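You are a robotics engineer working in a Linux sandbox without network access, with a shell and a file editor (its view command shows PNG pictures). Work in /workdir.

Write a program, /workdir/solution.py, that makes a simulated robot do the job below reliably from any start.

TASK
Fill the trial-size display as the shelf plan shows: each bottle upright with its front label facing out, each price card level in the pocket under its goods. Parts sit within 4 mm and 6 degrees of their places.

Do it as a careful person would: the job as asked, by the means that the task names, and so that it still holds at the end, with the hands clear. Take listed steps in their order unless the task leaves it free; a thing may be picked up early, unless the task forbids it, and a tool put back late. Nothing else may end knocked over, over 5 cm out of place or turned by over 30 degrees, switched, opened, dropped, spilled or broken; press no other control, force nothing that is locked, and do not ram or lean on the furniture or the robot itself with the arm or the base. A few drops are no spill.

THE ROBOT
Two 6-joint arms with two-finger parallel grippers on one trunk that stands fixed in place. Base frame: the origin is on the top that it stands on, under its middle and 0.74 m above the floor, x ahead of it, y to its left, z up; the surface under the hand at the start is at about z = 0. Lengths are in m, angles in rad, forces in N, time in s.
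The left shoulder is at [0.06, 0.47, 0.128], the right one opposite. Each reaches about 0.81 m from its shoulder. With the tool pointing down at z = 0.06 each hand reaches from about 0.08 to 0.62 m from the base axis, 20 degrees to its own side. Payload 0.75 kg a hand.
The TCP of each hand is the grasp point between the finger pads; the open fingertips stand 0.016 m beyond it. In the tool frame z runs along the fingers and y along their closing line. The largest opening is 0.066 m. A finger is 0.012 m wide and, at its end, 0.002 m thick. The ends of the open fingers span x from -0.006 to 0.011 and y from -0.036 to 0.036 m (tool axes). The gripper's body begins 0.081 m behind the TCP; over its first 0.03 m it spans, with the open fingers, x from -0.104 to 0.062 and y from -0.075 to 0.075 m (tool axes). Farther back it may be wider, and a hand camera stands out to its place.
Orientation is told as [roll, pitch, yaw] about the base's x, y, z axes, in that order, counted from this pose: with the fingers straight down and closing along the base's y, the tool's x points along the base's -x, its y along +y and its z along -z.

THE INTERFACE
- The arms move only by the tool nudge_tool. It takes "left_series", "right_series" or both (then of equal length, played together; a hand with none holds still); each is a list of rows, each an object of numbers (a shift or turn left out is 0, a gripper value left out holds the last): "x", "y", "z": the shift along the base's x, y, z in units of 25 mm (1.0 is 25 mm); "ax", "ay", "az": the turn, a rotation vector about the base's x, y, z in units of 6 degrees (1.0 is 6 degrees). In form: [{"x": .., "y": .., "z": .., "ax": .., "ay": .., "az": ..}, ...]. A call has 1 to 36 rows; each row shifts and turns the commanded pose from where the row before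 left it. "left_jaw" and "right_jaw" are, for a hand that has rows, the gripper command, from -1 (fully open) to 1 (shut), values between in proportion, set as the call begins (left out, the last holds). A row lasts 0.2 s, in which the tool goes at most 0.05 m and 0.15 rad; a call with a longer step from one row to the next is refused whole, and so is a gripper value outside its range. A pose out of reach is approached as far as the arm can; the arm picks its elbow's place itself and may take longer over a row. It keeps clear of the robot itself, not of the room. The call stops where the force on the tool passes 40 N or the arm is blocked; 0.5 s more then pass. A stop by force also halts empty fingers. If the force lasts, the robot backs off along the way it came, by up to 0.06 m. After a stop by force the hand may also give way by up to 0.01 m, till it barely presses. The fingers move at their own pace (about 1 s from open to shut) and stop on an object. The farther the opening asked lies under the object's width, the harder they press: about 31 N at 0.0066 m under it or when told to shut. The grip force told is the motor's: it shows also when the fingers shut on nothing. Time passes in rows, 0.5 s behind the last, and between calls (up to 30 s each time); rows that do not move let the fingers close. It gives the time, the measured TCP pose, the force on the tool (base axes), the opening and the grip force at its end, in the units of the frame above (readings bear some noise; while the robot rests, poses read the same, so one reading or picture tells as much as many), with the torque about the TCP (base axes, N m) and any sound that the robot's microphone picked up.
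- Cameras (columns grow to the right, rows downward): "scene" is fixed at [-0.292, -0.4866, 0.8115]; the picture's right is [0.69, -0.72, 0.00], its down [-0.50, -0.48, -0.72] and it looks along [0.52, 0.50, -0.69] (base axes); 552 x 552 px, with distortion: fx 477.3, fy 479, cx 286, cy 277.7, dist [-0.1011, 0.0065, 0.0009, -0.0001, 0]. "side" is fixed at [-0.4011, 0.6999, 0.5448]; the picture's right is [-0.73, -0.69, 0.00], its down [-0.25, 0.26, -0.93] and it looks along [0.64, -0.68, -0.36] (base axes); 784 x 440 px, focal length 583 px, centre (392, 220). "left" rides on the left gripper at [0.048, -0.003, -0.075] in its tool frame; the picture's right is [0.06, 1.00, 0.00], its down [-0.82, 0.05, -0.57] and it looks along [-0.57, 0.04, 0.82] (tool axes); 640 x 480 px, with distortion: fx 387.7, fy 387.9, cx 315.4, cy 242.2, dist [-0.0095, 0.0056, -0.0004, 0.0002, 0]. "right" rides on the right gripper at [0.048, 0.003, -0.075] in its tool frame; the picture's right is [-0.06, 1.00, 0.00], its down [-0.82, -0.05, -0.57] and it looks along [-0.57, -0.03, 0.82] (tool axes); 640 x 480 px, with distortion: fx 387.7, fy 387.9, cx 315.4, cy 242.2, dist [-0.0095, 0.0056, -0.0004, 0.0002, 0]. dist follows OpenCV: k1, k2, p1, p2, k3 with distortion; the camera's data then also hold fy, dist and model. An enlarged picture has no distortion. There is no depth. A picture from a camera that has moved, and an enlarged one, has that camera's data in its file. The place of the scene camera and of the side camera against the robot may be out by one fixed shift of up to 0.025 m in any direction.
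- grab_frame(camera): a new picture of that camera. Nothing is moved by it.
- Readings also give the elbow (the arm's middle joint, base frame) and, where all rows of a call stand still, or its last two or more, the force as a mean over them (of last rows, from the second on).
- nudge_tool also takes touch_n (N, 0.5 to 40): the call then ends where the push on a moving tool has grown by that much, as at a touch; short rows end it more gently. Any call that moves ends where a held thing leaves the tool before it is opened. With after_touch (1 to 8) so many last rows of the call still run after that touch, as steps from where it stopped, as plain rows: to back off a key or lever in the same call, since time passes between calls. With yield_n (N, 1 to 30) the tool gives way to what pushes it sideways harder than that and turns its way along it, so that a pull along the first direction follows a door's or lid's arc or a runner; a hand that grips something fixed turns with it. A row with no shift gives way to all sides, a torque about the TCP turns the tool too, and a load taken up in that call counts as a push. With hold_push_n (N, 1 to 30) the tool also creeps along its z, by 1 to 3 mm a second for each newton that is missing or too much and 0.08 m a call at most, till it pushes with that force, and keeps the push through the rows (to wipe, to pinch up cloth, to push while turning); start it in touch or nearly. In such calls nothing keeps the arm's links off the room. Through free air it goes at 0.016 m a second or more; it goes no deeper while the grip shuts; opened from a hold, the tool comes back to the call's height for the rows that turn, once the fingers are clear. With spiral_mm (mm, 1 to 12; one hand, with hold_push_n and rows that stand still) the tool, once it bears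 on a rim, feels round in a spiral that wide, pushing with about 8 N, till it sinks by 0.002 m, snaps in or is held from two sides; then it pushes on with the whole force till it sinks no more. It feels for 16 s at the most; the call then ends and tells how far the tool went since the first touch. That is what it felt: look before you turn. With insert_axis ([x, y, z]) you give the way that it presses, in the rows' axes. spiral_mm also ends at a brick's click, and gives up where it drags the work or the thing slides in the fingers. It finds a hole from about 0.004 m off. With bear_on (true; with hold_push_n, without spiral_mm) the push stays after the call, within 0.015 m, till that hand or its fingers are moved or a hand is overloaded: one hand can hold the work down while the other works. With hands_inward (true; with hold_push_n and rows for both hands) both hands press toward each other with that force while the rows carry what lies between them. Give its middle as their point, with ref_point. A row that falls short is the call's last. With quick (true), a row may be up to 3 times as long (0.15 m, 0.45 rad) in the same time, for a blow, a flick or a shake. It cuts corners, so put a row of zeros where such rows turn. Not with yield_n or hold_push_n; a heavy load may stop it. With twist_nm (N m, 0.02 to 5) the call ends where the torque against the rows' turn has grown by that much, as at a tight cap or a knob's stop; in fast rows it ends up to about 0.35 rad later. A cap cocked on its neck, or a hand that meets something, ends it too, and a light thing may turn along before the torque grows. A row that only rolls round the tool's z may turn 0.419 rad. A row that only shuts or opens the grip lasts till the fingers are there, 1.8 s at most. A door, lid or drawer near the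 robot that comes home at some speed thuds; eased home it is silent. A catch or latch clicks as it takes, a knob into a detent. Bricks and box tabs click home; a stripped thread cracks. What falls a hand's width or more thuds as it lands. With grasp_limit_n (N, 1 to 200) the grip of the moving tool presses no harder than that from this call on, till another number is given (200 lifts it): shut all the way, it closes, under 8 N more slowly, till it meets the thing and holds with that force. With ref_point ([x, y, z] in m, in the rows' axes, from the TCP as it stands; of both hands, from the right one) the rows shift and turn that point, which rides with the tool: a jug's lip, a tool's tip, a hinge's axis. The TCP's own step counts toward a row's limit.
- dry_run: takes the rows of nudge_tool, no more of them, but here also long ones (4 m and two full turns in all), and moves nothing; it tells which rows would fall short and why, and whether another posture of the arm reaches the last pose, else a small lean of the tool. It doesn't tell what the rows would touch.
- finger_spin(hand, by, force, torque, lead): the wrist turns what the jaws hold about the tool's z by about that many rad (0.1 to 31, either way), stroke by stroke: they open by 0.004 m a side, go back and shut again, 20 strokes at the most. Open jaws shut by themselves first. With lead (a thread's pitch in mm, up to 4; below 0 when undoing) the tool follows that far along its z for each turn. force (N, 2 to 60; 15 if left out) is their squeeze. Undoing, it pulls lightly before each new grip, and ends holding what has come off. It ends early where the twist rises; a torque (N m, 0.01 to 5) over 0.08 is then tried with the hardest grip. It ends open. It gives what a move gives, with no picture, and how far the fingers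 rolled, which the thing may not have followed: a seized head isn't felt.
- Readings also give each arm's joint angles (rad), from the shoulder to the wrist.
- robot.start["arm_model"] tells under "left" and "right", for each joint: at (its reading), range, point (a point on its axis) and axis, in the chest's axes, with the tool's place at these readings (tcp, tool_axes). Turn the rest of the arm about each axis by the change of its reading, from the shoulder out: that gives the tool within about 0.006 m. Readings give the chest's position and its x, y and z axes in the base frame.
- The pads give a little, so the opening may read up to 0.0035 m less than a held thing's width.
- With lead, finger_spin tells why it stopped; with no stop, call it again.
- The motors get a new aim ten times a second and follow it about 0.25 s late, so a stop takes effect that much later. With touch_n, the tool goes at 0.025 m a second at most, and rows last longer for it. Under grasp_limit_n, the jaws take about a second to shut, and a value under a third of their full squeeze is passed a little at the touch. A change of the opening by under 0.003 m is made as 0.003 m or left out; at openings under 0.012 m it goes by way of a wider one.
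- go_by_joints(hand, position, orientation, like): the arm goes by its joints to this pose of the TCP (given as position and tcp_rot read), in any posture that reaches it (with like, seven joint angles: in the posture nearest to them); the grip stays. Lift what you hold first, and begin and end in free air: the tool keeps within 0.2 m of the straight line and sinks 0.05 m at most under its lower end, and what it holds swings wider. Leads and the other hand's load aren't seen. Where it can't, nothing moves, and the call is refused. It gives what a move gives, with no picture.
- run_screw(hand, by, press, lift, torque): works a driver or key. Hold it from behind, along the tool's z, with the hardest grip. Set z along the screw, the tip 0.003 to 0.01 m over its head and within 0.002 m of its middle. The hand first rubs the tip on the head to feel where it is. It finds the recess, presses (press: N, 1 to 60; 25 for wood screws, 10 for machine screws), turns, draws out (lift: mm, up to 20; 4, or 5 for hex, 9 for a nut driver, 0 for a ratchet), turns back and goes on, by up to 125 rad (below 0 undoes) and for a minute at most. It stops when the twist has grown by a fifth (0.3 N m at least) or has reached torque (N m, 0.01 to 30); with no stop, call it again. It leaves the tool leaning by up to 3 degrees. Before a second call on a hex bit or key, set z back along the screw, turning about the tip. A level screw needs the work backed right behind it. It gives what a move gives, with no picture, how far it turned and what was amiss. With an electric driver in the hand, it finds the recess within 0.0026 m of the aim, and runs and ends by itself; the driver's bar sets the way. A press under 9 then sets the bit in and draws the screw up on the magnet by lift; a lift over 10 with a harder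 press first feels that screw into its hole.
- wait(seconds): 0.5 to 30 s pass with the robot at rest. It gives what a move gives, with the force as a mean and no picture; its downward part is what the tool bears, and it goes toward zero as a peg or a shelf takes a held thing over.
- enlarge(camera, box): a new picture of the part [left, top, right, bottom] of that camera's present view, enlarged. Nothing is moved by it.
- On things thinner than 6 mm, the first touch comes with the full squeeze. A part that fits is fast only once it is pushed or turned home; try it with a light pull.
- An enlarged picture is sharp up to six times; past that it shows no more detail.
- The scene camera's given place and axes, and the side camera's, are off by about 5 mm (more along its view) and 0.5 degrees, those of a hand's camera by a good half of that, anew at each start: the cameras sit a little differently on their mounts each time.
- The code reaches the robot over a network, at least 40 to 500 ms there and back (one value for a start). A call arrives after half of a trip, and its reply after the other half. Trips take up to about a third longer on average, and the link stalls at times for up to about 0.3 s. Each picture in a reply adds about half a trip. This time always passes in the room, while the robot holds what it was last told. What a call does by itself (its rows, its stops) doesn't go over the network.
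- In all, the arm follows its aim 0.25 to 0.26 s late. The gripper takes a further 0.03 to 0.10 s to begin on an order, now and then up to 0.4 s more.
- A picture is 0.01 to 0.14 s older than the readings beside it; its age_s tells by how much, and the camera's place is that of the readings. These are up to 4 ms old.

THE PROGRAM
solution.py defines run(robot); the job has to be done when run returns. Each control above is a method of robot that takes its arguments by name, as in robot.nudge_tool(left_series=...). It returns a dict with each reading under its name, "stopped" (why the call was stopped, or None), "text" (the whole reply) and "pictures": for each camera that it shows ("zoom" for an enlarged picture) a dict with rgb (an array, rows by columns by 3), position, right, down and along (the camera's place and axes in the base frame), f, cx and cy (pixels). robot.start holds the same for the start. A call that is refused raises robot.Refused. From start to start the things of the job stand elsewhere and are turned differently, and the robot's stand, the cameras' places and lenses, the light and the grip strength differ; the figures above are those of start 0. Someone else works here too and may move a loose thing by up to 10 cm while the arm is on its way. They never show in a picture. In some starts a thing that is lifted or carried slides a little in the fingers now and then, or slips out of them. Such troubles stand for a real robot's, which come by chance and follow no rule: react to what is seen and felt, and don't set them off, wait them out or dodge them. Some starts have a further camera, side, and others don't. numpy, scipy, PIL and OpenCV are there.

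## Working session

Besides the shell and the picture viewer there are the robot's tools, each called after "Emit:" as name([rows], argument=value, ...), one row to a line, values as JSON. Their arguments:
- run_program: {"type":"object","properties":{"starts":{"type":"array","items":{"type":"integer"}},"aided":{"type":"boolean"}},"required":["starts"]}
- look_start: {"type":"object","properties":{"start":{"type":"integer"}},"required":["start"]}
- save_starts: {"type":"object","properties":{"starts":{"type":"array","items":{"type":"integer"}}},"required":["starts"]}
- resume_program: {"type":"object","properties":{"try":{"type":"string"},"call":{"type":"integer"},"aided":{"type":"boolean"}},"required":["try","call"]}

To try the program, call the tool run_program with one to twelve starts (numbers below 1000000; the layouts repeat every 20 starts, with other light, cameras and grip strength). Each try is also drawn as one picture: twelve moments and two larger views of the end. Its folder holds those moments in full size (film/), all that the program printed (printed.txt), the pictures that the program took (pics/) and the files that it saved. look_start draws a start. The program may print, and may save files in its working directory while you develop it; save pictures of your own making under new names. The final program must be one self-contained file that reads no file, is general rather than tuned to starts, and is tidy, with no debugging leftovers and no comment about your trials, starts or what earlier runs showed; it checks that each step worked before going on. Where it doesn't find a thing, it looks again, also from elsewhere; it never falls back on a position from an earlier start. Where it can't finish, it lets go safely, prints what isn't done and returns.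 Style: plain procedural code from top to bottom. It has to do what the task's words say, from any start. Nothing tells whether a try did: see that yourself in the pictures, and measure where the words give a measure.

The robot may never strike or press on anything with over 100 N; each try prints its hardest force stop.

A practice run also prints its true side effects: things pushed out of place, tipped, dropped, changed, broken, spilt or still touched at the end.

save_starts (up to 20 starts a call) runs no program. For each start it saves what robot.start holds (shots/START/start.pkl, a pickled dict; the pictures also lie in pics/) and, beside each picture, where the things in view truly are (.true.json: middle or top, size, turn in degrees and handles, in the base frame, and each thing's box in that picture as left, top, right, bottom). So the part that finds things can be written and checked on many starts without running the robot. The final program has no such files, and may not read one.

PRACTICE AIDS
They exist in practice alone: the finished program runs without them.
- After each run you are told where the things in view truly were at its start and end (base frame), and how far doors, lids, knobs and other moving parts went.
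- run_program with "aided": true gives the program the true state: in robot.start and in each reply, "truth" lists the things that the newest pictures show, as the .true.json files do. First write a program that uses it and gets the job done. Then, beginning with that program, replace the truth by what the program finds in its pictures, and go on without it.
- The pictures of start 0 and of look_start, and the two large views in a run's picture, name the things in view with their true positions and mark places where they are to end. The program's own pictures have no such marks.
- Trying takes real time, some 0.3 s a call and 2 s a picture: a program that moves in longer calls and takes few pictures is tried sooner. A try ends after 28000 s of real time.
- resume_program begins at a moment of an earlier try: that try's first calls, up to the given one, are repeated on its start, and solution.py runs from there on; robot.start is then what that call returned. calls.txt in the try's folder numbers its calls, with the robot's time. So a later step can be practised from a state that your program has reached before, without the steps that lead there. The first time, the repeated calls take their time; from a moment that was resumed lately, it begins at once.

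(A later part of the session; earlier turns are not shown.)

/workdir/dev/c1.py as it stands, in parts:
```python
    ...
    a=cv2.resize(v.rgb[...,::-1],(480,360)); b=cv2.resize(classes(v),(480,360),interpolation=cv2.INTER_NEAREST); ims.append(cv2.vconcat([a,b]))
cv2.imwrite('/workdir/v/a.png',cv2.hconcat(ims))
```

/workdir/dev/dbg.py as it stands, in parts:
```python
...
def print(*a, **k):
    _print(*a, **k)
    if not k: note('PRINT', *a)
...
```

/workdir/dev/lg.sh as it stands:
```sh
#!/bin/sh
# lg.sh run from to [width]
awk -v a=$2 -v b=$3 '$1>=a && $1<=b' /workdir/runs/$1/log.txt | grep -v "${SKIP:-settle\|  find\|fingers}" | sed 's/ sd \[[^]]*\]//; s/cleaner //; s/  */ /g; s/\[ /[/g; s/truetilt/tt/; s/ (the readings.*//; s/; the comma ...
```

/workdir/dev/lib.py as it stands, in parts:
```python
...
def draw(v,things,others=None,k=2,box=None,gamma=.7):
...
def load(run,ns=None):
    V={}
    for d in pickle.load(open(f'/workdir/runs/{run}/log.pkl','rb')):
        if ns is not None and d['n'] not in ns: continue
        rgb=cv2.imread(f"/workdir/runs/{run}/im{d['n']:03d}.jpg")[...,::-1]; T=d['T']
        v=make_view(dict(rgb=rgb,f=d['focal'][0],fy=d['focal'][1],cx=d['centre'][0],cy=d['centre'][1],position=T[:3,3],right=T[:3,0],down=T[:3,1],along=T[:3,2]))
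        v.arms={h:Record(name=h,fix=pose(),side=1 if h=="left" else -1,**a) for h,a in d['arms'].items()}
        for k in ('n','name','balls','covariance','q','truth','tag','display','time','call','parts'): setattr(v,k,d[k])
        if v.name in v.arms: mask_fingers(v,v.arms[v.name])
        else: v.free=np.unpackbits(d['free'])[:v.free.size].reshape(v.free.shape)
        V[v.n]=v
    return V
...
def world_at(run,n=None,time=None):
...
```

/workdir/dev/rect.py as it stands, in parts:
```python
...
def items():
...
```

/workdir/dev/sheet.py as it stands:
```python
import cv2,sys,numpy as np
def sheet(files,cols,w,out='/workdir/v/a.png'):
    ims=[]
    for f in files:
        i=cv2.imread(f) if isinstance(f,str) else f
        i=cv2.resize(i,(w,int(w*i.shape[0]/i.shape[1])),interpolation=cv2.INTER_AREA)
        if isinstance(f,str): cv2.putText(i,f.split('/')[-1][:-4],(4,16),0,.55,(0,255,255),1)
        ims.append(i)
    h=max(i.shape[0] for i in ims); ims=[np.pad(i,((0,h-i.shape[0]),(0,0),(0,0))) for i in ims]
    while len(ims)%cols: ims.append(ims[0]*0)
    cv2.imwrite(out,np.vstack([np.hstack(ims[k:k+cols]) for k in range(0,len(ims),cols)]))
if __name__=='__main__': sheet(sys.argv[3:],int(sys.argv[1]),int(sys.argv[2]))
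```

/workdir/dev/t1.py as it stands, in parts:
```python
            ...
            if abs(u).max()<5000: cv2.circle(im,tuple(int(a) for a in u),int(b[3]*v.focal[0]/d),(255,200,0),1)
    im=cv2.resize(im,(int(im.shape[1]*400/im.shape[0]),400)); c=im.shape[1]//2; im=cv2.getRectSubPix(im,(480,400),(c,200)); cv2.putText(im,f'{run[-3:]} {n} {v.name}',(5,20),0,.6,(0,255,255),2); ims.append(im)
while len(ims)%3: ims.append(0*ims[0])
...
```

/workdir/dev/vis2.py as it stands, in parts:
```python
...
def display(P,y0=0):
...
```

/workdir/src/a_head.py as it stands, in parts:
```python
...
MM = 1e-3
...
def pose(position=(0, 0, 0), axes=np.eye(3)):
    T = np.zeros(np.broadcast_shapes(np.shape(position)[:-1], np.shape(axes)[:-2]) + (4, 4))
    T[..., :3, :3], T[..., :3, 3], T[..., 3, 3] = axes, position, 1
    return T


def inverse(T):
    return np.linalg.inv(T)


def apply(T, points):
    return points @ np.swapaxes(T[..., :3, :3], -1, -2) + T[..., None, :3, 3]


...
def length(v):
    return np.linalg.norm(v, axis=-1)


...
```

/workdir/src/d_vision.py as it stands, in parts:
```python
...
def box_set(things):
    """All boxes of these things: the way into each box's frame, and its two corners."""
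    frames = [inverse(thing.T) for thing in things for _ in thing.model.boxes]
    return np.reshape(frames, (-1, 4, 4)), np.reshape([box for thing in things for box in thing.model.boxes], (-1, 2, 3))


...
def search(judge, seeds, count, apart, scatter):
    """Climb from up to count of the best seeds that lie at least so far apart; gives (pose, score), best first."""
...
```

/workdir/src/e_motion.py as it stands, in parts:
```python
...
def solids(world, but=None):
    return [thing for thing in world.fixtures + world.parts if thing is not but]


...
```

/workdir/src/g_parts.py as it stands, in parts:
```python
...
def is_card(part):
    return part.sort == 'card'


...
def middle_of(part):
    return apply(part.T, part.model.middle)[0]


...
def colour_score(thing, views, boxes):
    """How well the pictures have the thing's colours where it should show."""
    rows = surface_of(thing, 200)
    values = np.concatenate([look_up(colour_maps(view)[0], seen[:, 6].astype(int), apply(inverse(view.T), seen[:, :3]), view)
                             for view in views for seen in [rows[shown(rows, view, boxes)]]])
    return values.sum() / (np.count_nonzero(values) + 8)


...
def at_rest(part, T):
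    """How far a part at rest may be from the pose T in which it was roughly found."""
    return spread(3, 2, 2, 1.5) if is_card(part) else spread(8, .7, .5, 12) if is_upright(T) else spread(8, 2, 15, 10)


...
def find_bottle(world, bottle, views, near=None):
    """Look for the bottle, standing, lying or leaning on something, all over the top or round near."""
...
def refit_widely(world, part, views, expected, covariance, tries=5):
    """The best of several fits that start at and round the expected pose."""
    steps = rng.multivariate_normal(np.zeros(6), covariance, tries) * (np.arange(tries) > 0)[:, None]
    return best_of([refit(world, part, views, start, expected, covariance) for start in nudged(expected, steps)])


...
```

```bash
cd /workdir && dev/lg.sh 027_start165 0 300 200 | head -30; echo ...; SKIP="settle\|fingers" dev/lg.sh 027_start165 790 1260 190 | head -50
```

```text
52 survey [('scene', True), ('right', True), ('left', True), ('left', True), ('left', True), ('right', False), ('right', True)] [359.5 134.5] 0.3 [array([-3.4, -7.5, 11.5, 24.6, -12.8, 43.3, 1.7, 2. ,
52 locate floor bottle im1-7 score 0.85 q 0.55 col 0.60 front 0.3 at [273.6 -209.9 0.1] 22 tilt 0 | err [-1. -1.9 1. ] yaw -0 tt 0 moved [0.1 -0. 0. -0. -0.1 0. ] sc100/170 ri97/194 le105/183 le0/0 le
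92 locate floor bottle im1-8 score 0.92 q 0.56 col 0.61 front 1.3 at [273.4 -209.5 0.1] 22 tilt 0 | err [-1.2 -1.5 0.9] yaw -0 tt 0 moved [-0.2 0.4 -0. 0.1 0. 0.2] sc99/169 ri98/195 le105/183 le0/0 le
92 locate floor bottle im1-7 score 0.77 q 0.52 col 0.57 front -0.1 at [387. 428.8 0.6] 159 tilt 1 | err [-0.2 0.5 1.4] yaw -178 tt 0 moved [0. -0.1 0.2 -0.1 -0.1 0.4] sc63/124 ri47/78 le14/28 le0/22 l
114 locate floor bottle im1-9 score 0.85 q 0.52 col 0.58 front 0.8 at [386.7 428.7 0.5] -23 tilt 1 | err [-0.3 0.5 1.3] yaw -0 tt 0 moved [-0.3 -0. -0.1 -1.7 1. 178.4] sc72/123 ri42/77 le19/31 le0/21 
114 locate toilet bottle im1-7 score 0.77 q 0.46 col 0.48 front 0.4 at [398.5 -86.5 -0.4] -18 tilt 0 | err [0.1 -0.8 0.6] yaw 1 tt 0 moved [0. 0.3 -0.1 0.2 -0. -0.1] sc69/147 ri75/170 le65/126 le0/0 l
137 locate toilet bottle im1-10 score 0.81 q 0.47 col 0.45 front 1.4 at [398.3 -85.8 -0.6] -18 tilt 0 | err [0. -0.2 0.4] yaw 1 tt 0 moved [-0.3 0.7 -0.2 0. 0.1 0.1] sc67/145 ri75/172 le66/127 le0/0 l
137 locate toilet bottle im1-7 score 0.57 q 0.42 col 0.30 front -0.2 at [289.5 391.1 -0.7] -1 tilt 0 | err [-0.5 0.5 0.3] yaw -0 tt 0 moved [0. -0.2 -0.3 -0.1 -0. 0. ] sc85/205 ri28/97 le87/185 le19/7
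170 locate toilet bottle im1-11 score 0.68 q 0.43 col 0.30 front 0.8 at [289.2 390.7 -1.1] -1 tilt 0 | err [-0.7 0.1 -0.1] yaw -0 tt 0 moved [-0.3 -0.4 -0.4 0.1 0.1 -0. ] sc87/207 ri27/96 le87/185 le2
197 locate toilet bottle im1-12 score 0.70 q 0.44 col 0.33 front 0.8 at [289.2 390.9 -1.2] -1 tilt 0 | err [-0.6 0.1 -0.2] yaw -1 tt 0 moved [-0. 0.1 -0. 0.1 0.1 -0.1] sc87/207 ri28/96 le87/185 le20/7
197 locate bathroom bottle im1-7 score 0.70 q 0.54 col 0.40 front 0.3 at [329.4 -106.8 0.3] 86 tilt 0 | err [-0.4 -1.1 1.3] yaw 1 tt 0 moved [0.1 -0. 0.1 -0. -0.1 -0. ] sc100/171 ri60/113 le75/174 le0
206 locate bathroom bottle im1-13 score 0.75 q 0.56 col 0.45 front 0.5 at [329.4 -106.7 0.3] 85 tilt 0 | err [-0.4 -1. 1.3] yaw 1 tt 0 moved [-0.1 0.2 0. 0.1 0. -0.2] sc100/171 ri60/113 le75/174 le0/0
206 locate bathroom bottle im1-7 score 0.59 q 0.52 col 0.16 front 0.6 at [476.2 425.6 0.6] 77 tilt 1 | err [-0.1 0.4 1.6] yaw 1 tt 0 moved [0.2 -0. 0.3 -0. -0.2 0.1] sc118/201 ri15/44 le0/0 le31/96 le
235 locate bathroom bottle im1-14 score 0.70 q 0.55 col 0.26 front 1.3 at [475.9 425.6 0.7] 77 tilt 1 | err [-0.3 0.4 1.7] yaw 1 tt 0 moved [-0.2 -0.1 0.1 -0. 0.1 0. ] sc118/201 ri15/44 le0/0 le31/97 
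253 locate bathroom bottle im1-15 score 0.75 q 0.57 col 0.29 front 2.3 at [475.5 425.6 0.4] 77 tilt 1 | err [-0.5 0.4 1.3] yaw 0 tt 0 moved [-0.4 0.1 -0.3 0.1 0.1 -0.4] sc117/201 ri14/42 le0/0 le31/95
253 locate disinfectant bottle im1-7 score 0.90 q 0.74 col 0.63 front 1.6 at [489.7 -182.2 0.8] -91 tilt 0 | err [0.3 -1.6 1.7] yaw -0 tt 0 moved [0. 0. 0.3 0.1 -0.1 -0. ] sc111/159 ri132/164 le64/88 
253 locate disinfectant bottle im1-7 score 0.74 q 0.69 col 0.37 front 2.8 at [207.4 418.4 22.1] 108 tilt 90 | err [-0.4 0.2 -0.1] yaw 0 tt 90 moved [0. -0. -0.1 -0. 0. -0. ] sc108/170 ri113/164 le105/
289 CARRY call 70 disinfectant card left cost 2.6 thick 1 [208.9 271.9 3.5] -> [286.5 179.1 11.3] az 90 pitch -0 cpu 0.8
...
797 watch fl 0.87/0.2 fl 0.93/0.3 to 0.30/0.7 to 0.66/0.1 ba 0.73/0.2 ba 0.82/0.7 di 0.00/0.2 di 0.69/0.2
797 CARRY call 251 disinfectant bottle right cost 9.1 thick 45 [491.5 -171. 3.2] -> [120. 15.5 0. ] az 135 pitch 60 cpu 4.1
832 find disinfectant bottle True im63-65 score 0.42 q 0.20 col 0.38 front 1.8 at [484.2 -173.5 77.4] 126 tilt 78 | err [28.3 -48.2 26. ] yaw -143 tt 0 cpu 6.2
832 locate disinfectant bottle im63-65 score 0.42 q 0.20 col 0.38 front 1.8 at [484.2 -173.5 77.4] 126 tilt 78 | err [28.3 -48.2 26. ] yaw -143 tt 0 moved [-7.3 -2.5 74.2 37.5 -111.5 66.7] r
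832 PRINT pick: the disinfectant bottle is not to be seen where it was
832 PRINT Recovering from a mishap with the disinfectant bottle.
854 AGAIN disinfectant bottle
854 find disinfectant bottle True im66-68 score 0.47 q 0.31 col 0.41 front 0.6 at [469. -174. 107.7] -76 tilt 129 | err [28.2 -10.8 1.3] yaw 15 tt 0 cpu 7.1
854 locate disinfectant bottle im66-68 score 0.47 q 0.31 col 0.41 front 0.6 at [469. -174. 107.7] -76 tilt 129 | err [28.2 -10.8 1.3] yaw 15 tt 0 moved [-22.5 -3. 104.5 51. 57.8 66.5] sc66/8
869 find disinfectant bottle True im66-69 score 0.42 q 0.26 col 0.31 front 1.7 at [473.1 -175.8 20.5] 156 tilt 93 | err [45. -20.4 -47.5] yaw -114 tt 0 cpu 8.2
869 locate disinfectant bottle im66-69 score 0.42 q 0.26 col 0.31 front 1.7 at [473.1 -175.8 20.5] 156 tilt 93 | err [45. -20.4 -47.5] yaw -114 tt 0 moved [-18.3 -4.8 17.3 89.3 -111.1 67.4] 
892 find disinfectant bottle True im66-70 score 0.38 q 0.24 col 0.25 front 1.8 at [471.4 -177.3 21.7] 156 tilt 93 | err [43.2 -22. -46.2] yaw -114 tt 0 cpu 10.7
892 locate disinfectant bottle im66-70 score 0.38 q 0.24 col 0.25 front 1.8 at [471.4 -177.3 21.7] 156 tilt 93 | err [43.2 -22. -46.2] yaw -114 tt 0 moved [-20.1 -6.3 18.5 89.4 -111.6 67.3] 
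921 find disinfectant bottle True im66-71 score 0.37 q 0.21 col 0.26 front 2.8 at [471.2 -177.4 21.7] 155 tilt 92 | err [42.8 -22.7 -46. ] yaw -114 tt 0 cpu 14.0
921 locate disinfectant bottle im66-71 score 0.37 q 0.21 col 0.26 front 2.8 at [471.2 -177.4 21.7] 155 tilt 92 | err [42.8 -22.7 -46. ] yaw -114 tt 0 moved [-20.3 -6.4 18.5 88.9 -113.2 66.9]
958 find disinfectant bottle False im73-75 score 0.60 q 0.50 col 0.54 front 0.0 at [236.2 206.1 80.7] 97 tilt 95 | err [3. -84.1 52.5] yaw -12 tt 90 cpu 6.9
958 find disinfectant bottle True im73-75 score 0.59 q 0.53 col 0.46 front 0.0 at [251.8 167.7 22.7] 88 tilt 83 | err [15.9 -123. 8.4] yaw -20 tt 90 cpu 6.3
958 locate disinfectant bottle im73-75 score 0.61 q 0.51 col 0.55 front 0.0 at [236.5 206.1 81. ] 100 tilt 98 | err [1.8 -84.6 50. ] yaw -9 tt 90 moved [0.3 -0. 0.3 -2.5 0.3 1.3] sc12/27 ri1
980 find disinfectant bottle True im73-76 score 0.53 q 0.44 col 0.48 front 0.0 at [251.1 125. 23.2] -84 tilt 78 | err [11.7 -294.6 15.1] yaw 168 tt 90 cpu 7.7
980 locate disinfectant bottle im73-76 score 0.53 q 0.44 col 0.48 front 0.0 at [251.1 125. 23.2] -84 tilt 78 | err [11.7 -294.6 15.1] yaw 168 tt 90 moved [14.5 -81.1 -57.8 -111.7 26.1 129.9]
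1006 find disinfectant bottle True im73-77 score 0.39 q 0.26 col 0.44 front 0.0 at [255.7 160.3 12.8] 63 tilt 55 | err [7.9 -144.9 29. ] yaw -46 tt 90 cpu 9.0
1006 locate disinfectant bottle im73-77 score 0.39 q 0.26 col 0.44 front 0.0 at [255.7 160.3 12.8] 63 tilt 55 | err [7.9 -144.9 29. ] yaw -46 tt 90 moved [4.6 35.3 -10.4 -119. -30.7 99.2] sc
1033 find disinfectant bottle True im73-78 score 0.40 q 0.37 col 0.30 front 0.0 at [253.8 166.4 18.3] 74 tilt 54 | err [1.1 -141. 34.7] yaw -34 tt 90 cpu 12.0
1033 locate disinfectant bottle im73-78 score 0.40 q 0.37 col 0.30 front 0.0 at [253.8 166.4 18.3] 74 tilt 54 | err [1.1 -141. 34.7] yaw -34 tt 90 moved [2.8 41.4 -4.9 -116.4 -38.4 108.8] sc
1068 AGAIN toilet bottle
1068 find toilet bottle True im80-82 score 0.64 q 0.34 col 0.55 front 0.0 at [477.3 -222.3 31.3] -74 tilt 90 | err [46.1 -74.2 -42.4] yaw -56 tt 0 cpu 3.6
1068 locate toilet bottle im80-82 score 0.64 q 0.34 col 0.55 front 0.0 at [477.3 -222.3 31.3] -74 tilt 90 | err [46.1 -74.2 -42.4] yaw -56 tt 0 moved [-110.7 -94.3 -6.9 -96.9 33.8 -43.7] sc0
1080 find toilet bottle True im80-83 score 0.52 q 0.22 col 0.42 front 1.0 at [442.8 -180. 42.1] -72 tilt 70 | err [15.9 -4.5 -7.8] yaw -44 tt 22 cpu 8.5
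1080 locate toilet bottle im80-83 score 0.52 q 0.22 col 0.42 front 1.0 at [442.8 -180. 42.1] -72 tilt 70 | err [15.9 -4.5 -7.8] yaw -44 tt 22 moved [-34.5 42.3 10.8 -21.5 109.2 8.9] sc0/0 ri
1110 find toilet bottle True im80-84 score 0.31 q 0.13 col 0.15 front 1.4 at [401.5 -128.4 80.3] -173 tilt 122 | err [15.6 4. 24.8] yaw -145 tt 91 cpu 8.9
1110 locate toilet bottle im80-84 score 0.30 q 0.18 col 0.05 front 1.1 at [441.3 -174.8 43.1] -75 tilt 71 | err [19. 1.8 -8.3] yaw -47 tt 22 moved [-1.5 5.2 1. -1.7 3.2 -2.6] sc0/0 ri0/0 le4
1137 find toilet bottle True im80-85 score 0.45 q 0.38 col 0.16 front -0.3 at [380. -81. 19.] -28 tilt 91 | err [-1.2 -0. 2.3] yaw -0 tt 91 cpu 10.1
1137 locate toilet bottle im80-85 score 0.45 q 0.38 col 0.16 front -0.3 at [380. -81. 19.] -28 tilt 91 | err [-1.2 -0. 2.3] yaw -0 tt 91 moved [-62.8 99. -23.1 118.3 92.8 -18.4] sc0/0 ri0/0 
1164 AGAIN disinfectant bottle
1164 find disinfectant bottle True im80-82 score 0.51 q 0.28 col 0.60 front 0.3 at [300.4 31.5 47.5] -136 tilt 53 | err [-173.8 162.5 22.3] yaw -46 tt 0 cpu 5.1
1164 locate disinfectant bottle im80-82 score 0.51 q 0.28 col 0.60 front 0.3 at [300.4 31.5 47.5] -136 tilt 53 | err [-173.8 162.5 22.3] yaw -46 tt 0 moved [49.4 -93.6 24.3 -21.1 106.8 -35.5
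1178 find disinfectant bottle True im80-87 score 0.34 q 0.39 col 0.07 front 0.5 at [370.4 -91.6 24. ] -155 tilt 98 | err [-58.3 116.3 -50. ] yaw -64 tt 0 cpu 8.5
1178 locate disinfectant bottle im80-87 score 0.34 q 0.39 col 0.07 front 0.5 at [370.4 -91.6 24. ] -155 tilt 98 | err [-58.3 116.3 -50. ] yaw -64 tt 0 moved [69.9 -123.1 -23.5 -89.6 74.5 34.
1206 find disinfectant bottle True im80-88 score 0.66 q 0.64 col 0.47 front -0.1 at [487.4 -179.7 102. ] 36 tilt 152 | err [15. -25. -21.2] yaw 127 tt 0 cpu 10.5
1206 locate disinfectant bottle im80-88 score 0.66 q 0.64 col 0.47 front -0.1 at [487.4 -179.7 102. ] 36 tilt 152 | err [15. -25. -21.2] yaw 127 tt 0 moved [187. -211.1 54.5 80.4 61.7 17.9] 
1237 find disinfectant bottle True im80-89 score 0.70 q 0.70 col 0.46 front 0.0 at [490.3 -183.2 0.4] 98 tilt 0 | err [1.4 -2.4 1.3] yaw -172 tt 0 cpu 1.6
1237 locate disinfectant bottle im80-89 score 0.70 q 0.70 col 0.46 front 0.0 at [490.3 -183.2 0.4] 98 tilt 0 | err [1.4 -2.4 1.3] yaw -172 tt 0 moved [2.8 -3.5 -101.7 -148.1 63.7 -33.1] sc22
1257 watch fl 0.82/0.3 fl 0.89/0.1 to -0.05/3.3 to 0.66/0.1 ba 0.61/0.3 ba 0.74/0.6 di 0.79/0.2 di -0.12/4.4
1257 CARRY call 355 bathroom card left cost 3.3 thick 1 [209.3 179.9 3.3] -> [287.6 -0.9 11.3] az 90 pitch -7 cpu 2.4
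```

```bash
cd /workdir && SKIP="settle\|fingers\|  find" dev/lg.sh 027_start165 430 797 250 | cut -c1-250; cd dev; python3 - <<'E'
import pickle
L=pickle.load(open('/workdir/runs/027_start165/log.pkl','rb'))
last={}
for d in L:
    for t in d['truth']:
        if 'trial' in t['name'] and 'bottle' in t['name'] and t['centre'][1]<0 and t['centre'][0]>.3 and d['time']<2100:
            k=t['name']; v=(tuple(round(c,2) for c in t['centre']),t['tilt'])
            if last.get(k)!=v: print(d['n'],round(d['time']),d['name'],k,v); last[k]=v
E
```

```text
448 locate bathroom bottle im32-36 score 0.71 q 0.62 col 0.20 front 0.8 at [474.8 424.5 0.4] 76 tilt 0 | err [-0.8 -0.3 1.4] yaw -1 tt 0 moved [24.4 -0.9 -11.7 64.5 -58.5 118.2] sc0/11 ri22/59 le0/0 le17/23 ri121/160
448 watch fl 0.85/0.4 fl 0.82/0.4 to 0.73/0.3 to 0.71/0.3 ba 0.77/0.2 ba 0.37/1.0 di 0.85/0.4 di 0.77/0.1
448 CARRY call 139 toilet card right cost 2.8 thick 1 [209.9 -4.6 3.2] -> [287.1 89.1 11.3] az 90 pitch 15 cpu 1.6
462 locate toilet card im37-38 score 0.74 q 0.64 col 0.27 front 1.0 at [210.1 -4.6 1.3] 0 tilt 1 | err [0.6 -0.1 -3.2] yaw 0 tt 2 moved [0.2 -0. -1.9 -0.3 -1. 0.1] ri42/46 sc83/141
508 held1 toilet card im39-40 score 0.86 q 0.78 col 0.49 front 1.0 at [286.6 91.3 62.5] 0 tilt 1 | err [-0.8 0. -0. ] yaw -0 tt 1 moved [-0.4 2.4 2.8 0.7 -0.1 -0.2] ri10/14 le248/307
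508 to go [-0.5 2.3 51.2 0.6 -0. -0. ]
524 held1 toilet card im41-42 score 0.85 q 0.78 col 0.44 front 1.0 at [287.7 90.8 48. ] 0 tilt 0 | err [-0.7 -0.4 0.5] yaw -0 tt 0 moved [0.5 0.3 -1.5 -0.1 0. -0.3] ri9/14 le247/307
524 to go [0.6 1.7 36.7 0.3 -0.1 -0.1]
541 held1 toilet card im43-44 score 0.88 q 0.81 col 0.40 front 1.0 at [285.2 88.5 45.8] 0 tilt 0 | err [-0.2 -0.4 0.3] yaw 0 tt 0 moved [0.1 0.2 0.2 0.1 -0.2 -0. ] ri9/14 le257/307
541 to go [-1.9 -0.5 34.5 -0.2 -0. 0. ]
549 held1 toilet card im45-46 score 0.84 q 0.76 col 0.42 front 1.0 at [286.6 89. 46.6] 0 tilt 0 | err [-0.8 -0.1 0.1] yaw -0 tt 0 moved [0.1 0. 0.5 0.1 -0. 0. ] ri9/14 le242/306
549 to go [-0.5 -0. 35.3 0.2 -0. -0. ]
554 held1 toilet card im47-48 score 0.86 q 0.79 col 0.34 front 1.0 at [287.1 89.9 35.7] 0 tilt 0 | err [-0.2 -0.2 0.2] yaw -0 tt 0 moved [0. 0.2 -0.6 0.1 -0. 0. ] ri8/14 le250/306
554 to go [0.1 0.8 24.4 0.1 0. -0.2]
573 locate toilet card im49-51 score 0.81 q 0.74 col 0.38 front 1.0 at [287.3 89.2 11.3] 0 tilt 1 | err [-0.4 0.2 -0.2] yaw -0 tt 0 moved [0.2 0.1 -0. -0.1 -0.6 -0.1] ri42/48 sc85/134 le232/299
577 AGAIN toilet bottle
577 locate toilet bottle im52-54 score 0.47 q 0.37 col 0.16 front 0.0 at [563.6 -187. 16.8] 23 tilt 91 | err [95.7 -131. -58.5] yaw 42 tt 0 moved [165.3 -101.1 17.4 -4.5 -93.7 39.9] sc5/7 ri0/0 le4/9
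603 locate toilet bottle im52-55 score 0.68 q 0.30 col 0.72 front 0.0 at [588. -128. 38.2] -169 tilt 76 | err [118.5 -59.1 -17.5] yaw -150 tt 0 moved [189.7 -42.2 38.8 100.5 3.9 -126.8] sc0/0 ri0/0 le0/0 ri30/92
630 locate toilet bottle im52-56 score 0.29 q 0.17 col 0.11 front 0.7 at [596.4 -128.6 37.3] 13 tilt 77 | err [126.9 -61. -19.8] yaw 32 tt 0 moved [8.5 -0.5 -0.9 165.6 40.4 -41.1] sc0/0 ri0/0 le0/0 ri40/114 le11/186
662 locate toilet bottle im52-57 score 0.20 q 0.08 col 0.05 front 1.5 at [550.6 -173.7 41.9] -160 tilt 92 | err [222.1 -62.3 -34.4] yaw -141 tt 0 moved [-37.4 -45.7 3.8 -45.9 160.9 22.1] sc10/121 ri0/0 le0/0 ri25/132 le0/121 ri0/83
692 AGAIN disinfectant bottle
692 locate disinfectant bottle im52-54 score 0.68 q 0.59 col 0.57 front 0.0 at [533.8 -100.6 22.5] 155 tilt 89 | err [-14.2 108.1 -41.3] yaw -114 tt 0 moved [44.1 81.5 21.7 54.4 -86.2 -87.2] sc15/26 ri0/0 le19/24
712 locate disinfectant bottle im52-59 score 0.44 q 0.33 col 0.43 front 0.0 at [467.7 -171.9 22.8] -24 tilt 90 | err [39.6 -16.7 -41.8] yaw 67 tt 0 moved [-66.1 -71.3 0.3 -42.1 -93.2 -146.7] sc15/29 ri0/0 le3/28 ri29/81
739 locate disinfectant bottle im52-60 score 0.50 q 0.37 col 0.39 front 0.7 at [491.5 -171. 3.2] -13 tilt 59 | err [-3.4 -46.6 -28. ] yaw 78 tt 0 moved [-42.3 -70.4 -19.3 -103.8 -25.4 106.2] sc0/0 ri0/0 le6/23 ri13/42 le39/86
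766 locate disinfectant bottle im52-61 score 0.45 q 0.27 col 0.51 front 0.1 at [473.2 -180.3 6.8] 155 tilt 70 | err [46.4 -0.9 -36.1] yaw -114 tt 0 moved [-18.3 -9.3 3.7 38.4 -24.1 108.1] sc5/31 ri0/0 le0/39 ri16/55 le10/30 ri39/104
797 watch fl 0.87/0.2 fl 0.93/0.3 to 0.30/0.7 to 0.66/0.1 ba 0.73/0.2 ba 0.82/0.7 di 0.00/0.2 di 0.69/0.2
797 CARRY call 251 disinfectant bottle right cost 9.1 thick 45 [491.5 -171. 3.2] -> [120. 15.5 0. ] az 135 pitch 60 cpu 4.1
1 11 scene trial disinfectant bottle ((0.48, -0.19, 0.07), 0)
1 11 scene trial toilet cleaner bottle ((0.39, -0.09, 0.07), 0)
1 11 scene trial bathroom cleaner bottle ((0.32, -0.11, 0.07), 0)
59 712 right trial toilet cleaner bottle ((0.39, -0.08, 0.08), 3)
60 739 left trial toilet cleaner bottle ((0.39, -0.09, 0.07), 0)
83 1080 right trial toilet cleaner bottle ((0.41, -0.11, 0.08), 22)
84 1110 left trial toilet cleaner bottle ((0.44, -0.12, 0.02), 91)
186 1968 right trial bathroom cleaner bottle ((0.4, -0.01, 0.17), 1)
188 1984 right trial bathroom cleaner bottle ((0.4, -0.01, 0.15), 0)
190 1990 right trial bathroom cleaner bottle ((0.4, -0.01, 0.14), 0)
192 2002 right trial bathroom cleaner bottle ((0.4, -0.0, 0.14), 0)
```

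```bash
cd /workdir/dev && cat > t2.py <<'E'
from lib import *
# whole-picture overlays of all believed bottles
ims=[]
for run,n in [a.split(':') for a in sys.argv[1:]]:
    n=int(n); v=load(run,[n])[n]; L=pickle.load(open(f'/workdir/runs/{run}/log.pkl','rb')); v.T=L[n-1]['T1']; w=world_at(run,n=n)
    im=draw(v,[p for p in w.parts if not is_card(p)]+[w.display],solids(w),k=1)
    im=cv2.resize(im,(640,480) if im.shape[1]!=im.shape[0] else (480,480)); im=cv2.copyMakeBorder(im,0,0,0,640-im.shape[1],0); cv2.putText(im,f'{run[-3:]} {n} {v.name}',(5,20),0,.6,(0,255,255),2); ims.append(im)
while len(ims)%2: ims.append(0*ims[0])
cv2.imwrite('/workdir/v/a.png',cv2.vconcat([cv2.hconcat(ims[k:k+2]) for k in range(0,len(ims),2)]))
E
python3 t2.py 027_start165:52 027_start165:53 027_start165:54 027_start165:55
```

```text
(no output)
```

View /workdir/v/a.png

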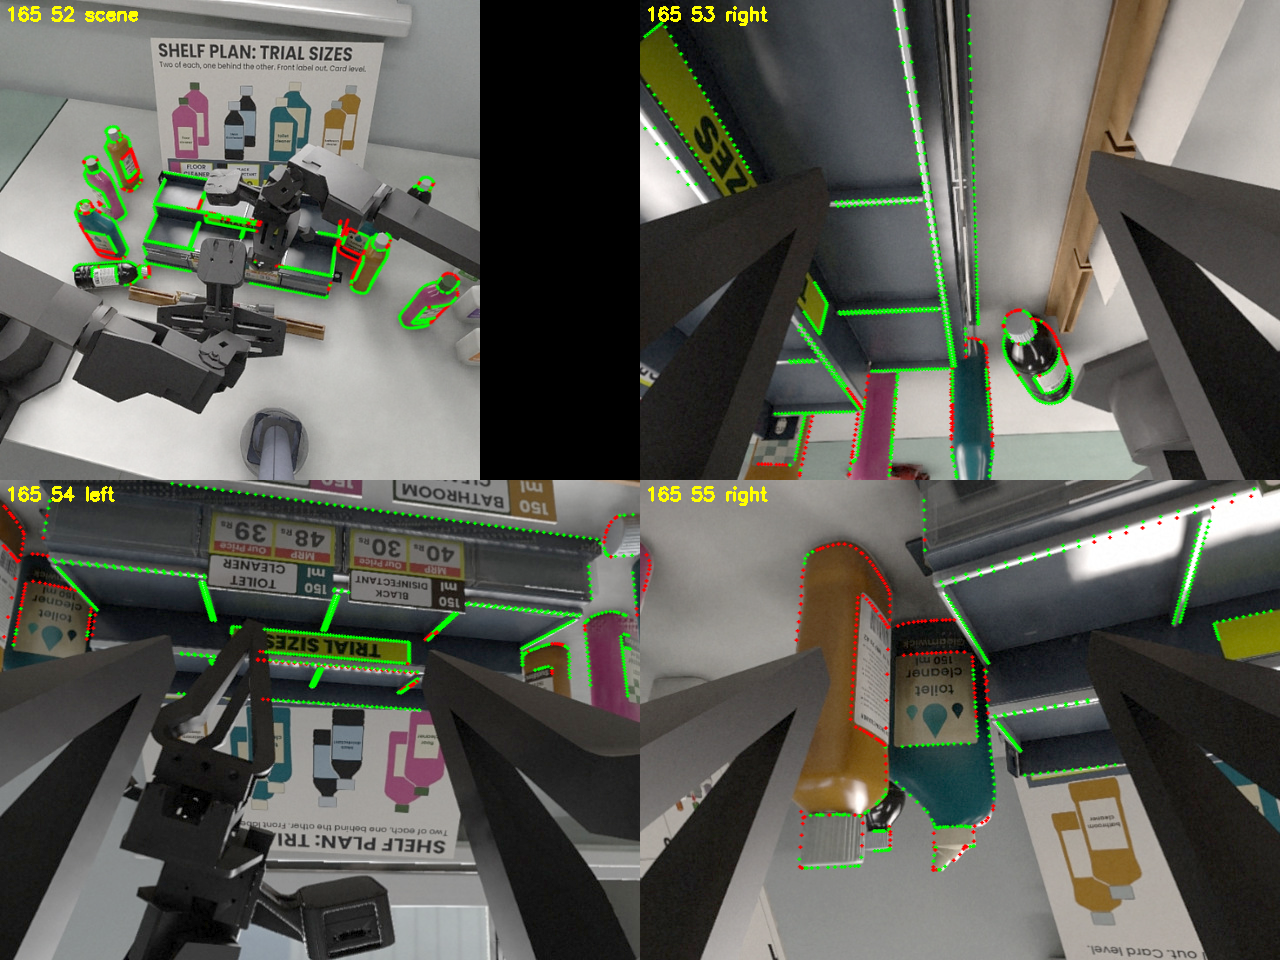

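```bash
cd /workdir/dev && cat > r1.py <<'E'
from lib import *
import re,os
from multiprocessing import Pool
cases=[]
for f in sorted(glob.glob('/workdir/runs/02[1-7]*/log.txt')):
    run=f.split('/')[-2]; lines=open(f).read().split('\n')
    for l in lines:
        m=re.search(r'^(\d+) +locate (.*) bottle im(\d+)-(\d+) score (\S+) .* at \[([^\]]*)\].*err \[([^\]]*)\] yaw (\S+) truetilt (\d+) moved \[([^\]]*)\].*\] (.*)$',l)
        if m and (length(np.array(m[10].split(),float)[:3])>8 or float(m[5])<.5): cases.append((run,int(m[1]),m[2],int(m[3]),int(m[4]),np.array(m[6].split(),float)*MM-np.array(m[10].split(),float)[:3]*MM,[s[:2] for s in m[11].split()]))
def job(c):
    run,t,kind,a,b,was,names=c
    L=pickle.load(open(f'/workdir/runs/{run}/log.pkl','rb'))
    ns=[]
    for k,nm in enumerate(names):
        if len(ns)==k and L[a+k-1]['name'][:2]==nm and (k<4 or a==1) and not(k and nm in names[:k] and a>1): ns.append(a+k)
    ns+=list(range(b-(len(names)-len(ns))+1,b+1))
    V=load(run,ns); w=world_at(run,n=b)
    for n,v in V.items(): v.T=L[n-1]['T1']; v.covariance=L[n-1]['cov1']
    views=list(V.values()); ps=[p for p in w.parts if p.name==kind+' bottle']
    if not ps or not hasattr(w,'board'): return None
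    p=min(ps,key=lambda p:length(p.T[:3,3]-was))
    if length(p.T[:3,3]-was)>.005: return None
    y0=np.median([t['centre'][1]-dy for d in L[:12] for t in d['truth'] for k,dy in (('disinfectant price',.138),('bathroom cleaner price',.046),('floor cleaner price',-.046),('toilet cleaner price',-.138)) if k in t['name']])
    F=w.display.T@pose((-.3534,-y0,-.001)); ts=[t for d in L[max(a-4,0):b+4] for t in d['truth'] if kind in t['name'] and 'bottle' in t['name']]
    out=[]
    for f in (refit_widely(w,p,views,p.T,at_rest(p,p.T),3),find_bottle(w,p,views,p.T[:3,3])):
        if not hasattr(f,'T'): out.append(None); continue
        mid=apply(inverse(F),middle_of(f)[None])[0]
        out.append(dict(score=f.score,support=f.support,front=f.front,T=f.T,mid=middle_of(f),col=colour_score(f,f.views,box_set(solids(w,p))),err=min([length(mid-t['centre']) for t in ts],default=9)))
    return (run,t,kind,ns,out)
print(len(cases))
with Pool(2) as P: R=[r for r in P.map(job,cases,1) if r]
pickle.dump(R,open('/tmp/r1.pkl','wb'))
E
export OMP_NUM_THREADS=1 OPENBLAS_NUM_THREADS=1; time timeout 570 python3 r1.py
```

```text
146
real	6m6.960s
user	11m58.988s
sys	0m2.792s
```

```bash
cd /workdir/dev && cat > r2.py <<'E'
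import pickle,numpy as np
R=pickle.load(open('/tmp/r1.pkl','rb'))
def d(f):
    n,m=f['support'].sum(0); return '%.2f c%.2f %3d/%4d s%4d %s'%(f['score'],f['col'],m,n,m-.2*n,'OK' if f['err']<.009 else '--')
rows=[]
for run,t,kind,ns,(a,b) in R:
    if not b or b['score']<a['score']+.05 or np.linalg.norm(a['mid']-b['mid'])<.008: continue
    if b['err']<.009 and b['score']>.7 and b['score']>a['score']+.3: rows.append(None); print(end='%d '%(b['support'].sum(0)@[-.2,1])); continue
    rows.append((b['err']<.009,b['score'],'%s %4d %s n%d | %s | %s'%(run[:3]+run[-3:],t,kind[:2],len(ns),d(a),d(b))))
print(rows.count(None),'plain')
for r in sorted(r for r in rows if r): print(r[2])
E
python3 r2.py
```

```text
123 146 137 98 184 137 190 232 136 133 245 81 117 113 123 107 159 145 189 196 121 110 105 102 112 312 213 158 187 236 212 152 175 329 290 106 219 225 193 99 135 192 181 193 193 169 217 143 203 153 235 119 111 155 206 166 77 207 129 137 196 117 180 107 76 57 154 100 83 74 70 plain
026182 1661 ba n6 | 0.05 c-0.20 100/ 685 s -36 -- | 0.22 c0.05  66/ 567 s -47 --
027165  662 to n6 | 0.03 c-0.07  57/ 376 s -17 -- | 0.25 c0.20  22/ 314 s -40 --
021126  586 to n4 | 0.18 c-0.11  19/  79 s   3 OK | 0.32 c0.11  31/ 118 s   7 --
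027165 1206 di n5 | 0.27 c0.11  85/ 421 s   1 -- | 0.33 c0.23  56/ 211 s  14 --
027171  279 ba n3 | 0.19 c-0.18  33/  97 s  14 OK | 0.34 c0.19  12/  33 s   5 --
027165  854 di n3 | 0.20 c0.07  76/ 380 s   0 -- | 0.35 c0.25  93/ 286 s  36 --
027165  921 di n6 | 0.17 c-0.03  92/ 661 s -39 -- | 0.38 c0.26 142/ 644 s  13 --
027160 1099 di n4 | 0.18 c0.11  59/ 191 s  21 -- | 0.39 c0.34  44/ 182 s   7 --
027165 1178 di n4 | 0.30 c0.10  75/ 296 s  16 -- | 0.40 c0.38  94/ 274 s  39 --
027165  892 di n5 | 0.24 c0.06 105/ 619 s -17 -- | 0.40 c0.39 154/ 593 s  35 --
027165  869 di n4 | 0.28 c0.11 100/ 509 s  -1 -- | 0.43 c0.32 119/ 446 s  30 --
021133  896 ba n4 | 0.33 c-0.08  51/ 110 s  29 OK | 0.43 c0.02  65/ 126 s  40 --
027165 1006 di n5 | 0.03 c-0.11  54/ 232 s   8 -- | 0.45 c0.37  68/ 164 s  35 --
021130  619 ba n4 | 0.28 c0.04  66/ 216 s  23 OK | 0.45 c0.17  48/ 107 s  26 --
027165  832 di n3 | 0.09 c-0.09  37/ 302 s -23 -- | 0.45 c0.45  48/ 234 s   1 --
027165 1164 di n3 | -0.04 c-0.15  56/ 345 s -12 -- | 0.45 c0.45  72/ 209 s  30 --
027165  425 ba n4 | -0.06 c-0.24  48/ 288 s  -9 -- | 0.45 c0.30  22/  55 s  11 --
027165  396 ba n3 | 0.40 c0.15  29/  75 s  14 OK | 0.46 c0.11  44/  87 s  27 --
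027165 1033 di n6 | -0.01 c-0.03  59/ 391 s -18 -- | 0.47 c0.41  88/ 251 s  38 --
027165 2708 to n3 | 0.21 c-0.17  16/  54 s   5 OK | 0.48 c-0.01  19/  33 s  12 --
027165 2450 to n3 | 0.18 c-0.13  28/ 128 s   3 OK | 0.48 c0.28  22/  61 s  10 --
027165  739 di n5 | -0.09 c-0.22  41/ 230 s  -4 -- | 0.48 c0.46  62/ 190 s  24 --
027165  712 di n4 | 0.05 c-0.11  40/ 155 s   9 -- | 0.50 c0.57  45/ 128 s  20 --
027165  980 di n4 | 0.34 c0.15  60/ 166 s  27 -- | 0.53 c0.45  45/  90 s  27 --
027165 1080 to n4 | 0.14 c-0.04  33/ 243 s -15 -- | 0.53 c0.47  39/ 142 s  11 --
025160  553 di n4 | 0.37 c0.13  39/  78 s  24 OK | 0.58 c0.42  71/ 121 s  47 --
026180  673 to n4 | 0.28 c0.01  31/ 111 s   9 OK | 0.60 c0.28  15/  26 s  10 --
027196 1002 fl n3 | 0.33 c0.08  25/  72 s  11 OK | 0.66 c0.35  20/  30 s  14 --
025160  972 to n4 | 0.33 c0.13  23/  82 s   7 OK | 0.70 c0.44  34/  66 s  21 --
021126  893 ba n4 | 0.41 c0.22  40/ 111 s  18 OK | 0.71 c0.42  41/  64 s  29 --
027165  603 to n4 | 0.52 c-0.03 107/ 252 s  57 OK | 0.72 c0.73  32/  88 s  14 --
027165 1068 to n3 | 0.01 c-0.21  23/ 161 s  -9 -- | 0.72 c0.49  44/  90 s  26 --
025160  677 fl n4 | 0.70 c0.50  40/  74 s  25 -- | 0.75 c0.58  52/  97 s  33 --
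026182 1498 ba n3 | 0.50 c0.27 158/ 299 s  98 OK | 0.76 c0.58  39/  63 s  26 --
027165 1137 to n6 | 0.26 c0.03  64/ 471 s -29 -- | 0.44 c0.19 179/ 502 s  78 OK
027160  735 di n4 | 0.15 c0.07  53/ 206 s  12 -- | 0.51 c0.22 101/ 175 s  66 OK
024138  892 to n4 | 0.26 c0.09 147/ 631 s  21 -- | 0.56 c0.29 259/ 660 s 127 OK
025154 1076 ba n4 | 0.03 c-0.14  50/ 331 s -15 -- | 0.58 c0.26  98/ 193 s  60 OK
025160  994 to n5 | 0.08 c-0.07  28/ 263 s -23 -- | 0.58 c0.37  95/ 240 s  47 OK
026180  697 to n5 | 0.38 c-0.02  86/ 278 s  30 -- | 0.59 c0.21 125/ 299 s  65 OK
024154  768 ba n4 | -0.12 c-0.34  21/ 341 s -46 -- | 0.61 c0.24 100/ 188 s  62 OK
024151  938 to n4 | 0.13 c-0.20  90/ 571 s -23 -- | 0.61 c0.19 271/ 565 s 158 OK
025166  868 di n4 | -0.06 c-0.16  41/ 345 s -27 -- | 0.62 c0.30 220/ 337 s 152 OK
025160 2013 di n4 | 0.07 c-0.23  88/ 501 s -12 -- | 0.62 c0.16 376/ 535 s 269 OK
027165 1371 to n3 | 0.06 c-0.26  34/ 180 s  -1 -- | 0.63 c0.24  88/ 190 s  50 OK
025154  897 to n4 | 0.06 c-0.19  86/ 735 s -60 -- | 0.63 c0.23 183/ 447 s  93 OK
025160 1913 di n4 | 0.12 c-0.23 102/ 459 s  10 -- | 0.66 c0.15 359/ 468 s 265 OK
024143  945 to n4 | -0.11 c-0.23  60/ 716 s -82 -- | 0.66 c0.25 280/ 666 s 147 OK
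025160  490 ba n4 | 0.42 c0.26 214/ 695 s  75 -- | 0.69 c0.46 394/ 742 s 245 OK
027165 1237 di n6 | 0.48 c0.35  83/ 201 s  43 -- | 0.70 c0.46 184/ 253 s 134 OK
027160 1124 di n5 | 0.67 c0.68 123/ 325 s  58 -- | 0.93 c0.67 268/ 347 s 199 OK
```

```bash
cd /workdir && SKIP="fingers\|  find" dev/lg.sh 027_start165 2008 2237 230; echo; SKIP="fingers\|  find" dev/lg.sh 027_start171 0 3000 200 | grep -B6 -A22 "held thing left" | grep -v settle | head -48
```

```text
2008 watch fl 0.87/0.4 fl 0.83/0.1 to 0.78/0.5 ba 0.75/0.2 di 0.64/0.3 di 0.51/0.5
2008 CARRY call 736 toilet bottle right cost 10.6 thick 22 [380.4 -80.7 18.7] -> [334.9 89.4 41. ] az 0 pitch 75 cpu 0.2
2030 settle 0 [-1.4 -1.2 -2.2 -0.2 0.1 -0.1] [-1.4 -1.2 -2.2 -0.2 0.1 -0.1] [15.0, 7.9, 1.7]
2031 locate toilet bottle im197-198 score 0.88 q 0.49 col 0.56 front 1.0 at [380.9 -80. 18.6] -28 tilt 90 | err [-0.2 1.2 1.9] yaw 0 tt 91 moved [0.5 0.7 -0.2 1.5 -1.4 -0. ] ri30/58 sc95/189
2038 settle 2 [5.3 -4.5 26.3 -1.6 1.4 -0. ] [0.2 0. -1. -0.3 0.2 0.2] [-4.3, -2.5, -3.2]
2043 settle 2 [0.2 0. 21. -0.3 0.2 0.2] [-0.2 0.3 1.1 -0. -0.1 -0. ] [4.1, 1.8, -0.2]
2054 settle 5 [-0.2 0.3 4.1 -0. -0.1 -0. ] [0.2 -0.2 0.5 -0.3 0. -0.3] [-10.3, -6.1, -3.2]
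2056 PRINT pick: out of the right arm's reach
2056 PRINT Recovering from a mishap with the toilet bottle.
2089 settle 6 [-4.1 2.7 4.3 0.4 -0.8 0.8] [-1.4 0.7 4.4 0.2 -0.5 0.4] [-2.6, -5.2, 7.0]
2101 held1 toilet bottle im199-200 score 0.79 q 0.47 col 0.43 front 1.0 at [345.6 90.4 75.3] -1 tilt 3 | err [-5.9 2.4 -0.8] yaw 1 tt 11 moved [10.9 -0.3 1.4 1. -2.1 -1.9] ri20/42 le75/153
2101 to go [10.8 1.1 34.3 1.3 -2.4 -1.5]
2112 STOP call 777 stopped in row 7 (right hand): the force on the tool passed its limit at 40 N
2112 PRINT deliver: the right arm stopped: stopped in row 7 (right hand): the force on the tool passed its limit at 40 N (the read
2128 settle 1 [0. -0.4 6. 0.3 0.1 0.1] [0.1 -0.5 1.6 0.5 0.2 -0.1] [-0.4, -0.4, -1.1]
2139 held44 toilet bottle im201-202 score 0.95 q 0.61 col 0.44 front 1.0 at [370.4 87.8 80.7] -6 tilt 17 | err [-1.4 -0.1 0.3] yaw -1 tt 17 moved [35.6 -2.1 10.4 -0.6 -17.5 -6.2] ri30/49 le105/163
2139 to go [35.5 -1.6 39.7 -0.2 -17.4 -6.2]
2157 STOP call 792 stopped in row 7 (right hand): the force on the tool passed its limit at 41 N
2157 PRINT deliver: the right arm stopped: stopped in row 7 (right hand): the force on the tool passed its limit at 41 N (the read
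2177 settle 1 [0.1 -5.9 4.8 0.5 0. -0.3] [0.1 -2.1 -1.4 -0.6 -0.1 0. ] [0.0, 0.1, -3.6]
2180 held44 toilet bottle im203-204 score 0.89 q 0.54 col 0.64 front 0.0 at [248.1 -106.2 28.4] 0 tilt 10 | err [0.2 0.1 0.4] yaw 4 tt 9 moved [22.8 1.8 1.7 0.5 -9.5 0.1] ri32/55 le98/179
2180 to go [-86.8 -195.6 -12.6 -0.1 -9.5 -0.2]
2192 settle 4 [-1.1 -1.5 19.2 -0.1 -9.5 0.1] [0.4 -0.1 0.4 -0.1 -0. -0.1] [-0.7, 1.6, -1.5]
2198 held44 toilet bottle im205-206 score 0.78 q 0.46 col 0.59 front 0.0 at [226.2 -104.6 -1.3] 3 tilt 0 | err [1.4 0.4 -0.3] yaw 7 tt 0 moved [1.1 0.5 -0.5 0.3 -0.1 2.7] ri32/55 le77/175
2198 to go [-108.7 -194. -42.3 0.2 -0.2 2.7]
2212 locate toilet bottle im207-208 score 0.79 q 0.53 col 0.45 front 0.0 at [223.6 -104.7 -0.8] -3 tilt 0 | err [-1. 0.6 0.2] yaw 0 tt 0 moved [-2.6 -0. -0.8 0. -0.1 -6.2] ri29/48 le89/166
2223 AGAIN toilet bottle
2223 locate toilet bottle im209-211 score 0.73 q 0.47 col 0.43 front 0.2 at [223.5 -106. -1. ] -3 tilt 0 | err [-1. -0.9 -0. ] yaw 0 tt 0 moved [-0.1 -1.3 -0.3 0.1 0.1 -0.1] sc88/185 ri75/166 le81/166
2233 locate toilet bottle im209-212 score 0.85 q 0.50 col 0.47 front 1.2 at [223.5 -105.7 -1.1] -3 tilt 0 | err [-1. -0.7 -0.1] yaw 0 tt 0 moved [-0. 0.3 -0. 0. -0. 0.1] sc89/185 ri75/166 le80/166 ri110/189
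2237 watch fl 0.92/0.4 fl 0.83/0.1 to 0.85/0.1 ba 0.75/0.9 di 0.74/0.2 di 0.76/0.1
2237 CARRY call 833 floor bottle left cost 0.7 thick 24 [386.7 428.7 0.5] -> [401.8 269.7 71.2] az 15 pitch 7 cpu 2.3

1636 CARRY call 893 floor bottle left cost 0.7 thick 24 [150.7 -30.2 -0.6] -> [334.7 223. 41. ] az 0 pitch 7 cpu 0.0
1651 locate floor bottle im276-278 score 0.82 q 0.55 col 0.51 front 0.4 at [151.1 -30.3 -1.1] -45 tilt 0 | err [-0.3 -0.7 -0.3] yaw 1 tt 0 moved [0.4 -0.1 -0.5 -0.1 0. 0.1] le63/126 sc95/181 ri91/137
1681 STOP call 915 stopped in row 7 (left hand): the held thing left the tool
1681 PRINT deliver: the left arm stopped: stopped in row 7 (left hand): the held thing left the tool
1681 PRINT Recovering from a mishap with the floor bottle.
1699 AGAIN floor bottle
1699 locate floor bottle im279-281 score 1.04 q 0.70 col 0.63 front 0.9 at [160.9 21.6 16.7] -31 tilt 94 | err [-0.3 -0.4 -3. ] yaw 0 tt 90 moved [-25.2 -21.2 -80.1 -43.7 -88.4 -0.6] sc139/187 ri18/33
1705 watch fl 1.04/0.0
1705 SHOVE call 930 floor bottle right -0.0494765 [98.4 58.8 12. ] [65.1 27.6 26. ] [76.7 91.6 26. ]
1732 locate floor bottle im285-286 score 0.82 q 0.56 col 0.58 front 0.0 at [159.7 20.5 16.3] -31 tilt 92 | err [-1.7 -1.5 -0.8] yaw 0 tt 90 moved [-1.2 -1. -0.4 0.1 2.3 0.1] ri61/95 sc35/68
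1762 AGAIN floor bottle
1762 locate floor bottle im287-289 score 0.97 q 0.64 col 0.58 front 1.2 at [164.6 37.7 16.2] -53 tilt 92 | err [-0.3 0. -1.3] yaw 0 tt 90 moved [4.8 17.1 -0.1 1. -1.3 -22.8] sc119/173 ri29/54 le47/72
1768 watch fl 0.97/0.0
1768 CARRY call 954 floor bottle left cost 10.9 thick 24 [164.6 37.7 16.2] -> [150. 224. 0.] az 180 pitch -45 cpu 2.6
1786 locate floor bottle im293-294 score 1.00 q 0.67 col 0.57 front 1.0 at [162.5 36.9 16.4] -53 tilt 91 | err [-2.4 -0.8 0.3] yaw 0 tt 90 moved [-2. -0.8 0.1 -0.6 2.8 -0. ] le127/181 sc125/185
1806 held1 floor bottle im295-297 score 0.86 q 0.56 col 0.52 front 1.0 at [161.7 38.1 159.1] -53 tilt 89 | err [-1.5 1.2 -2.7] yaw 0 tt 90 moved [-0. 2.2 -5.3 1.6 0. 0. ] le18/55 sc112/171 ri28/51
1806 to go [11.7 -186. 159.1 -94.7 46. 95. ]
1821 held44 floor bottle im298-298 score 0.38 q 0.37 col 0.06 front 0.0 at [163.6 223. 29. ] -179 tilt 6 | err [9.7 -0.4 -1.6] yaw -2 tt 0 moved [13.7 0.4 -1.6 0.4 -6.1 0.5] le27/63
1821 to go [13.6 -1. 29. 0. -6.1 0.6]
```

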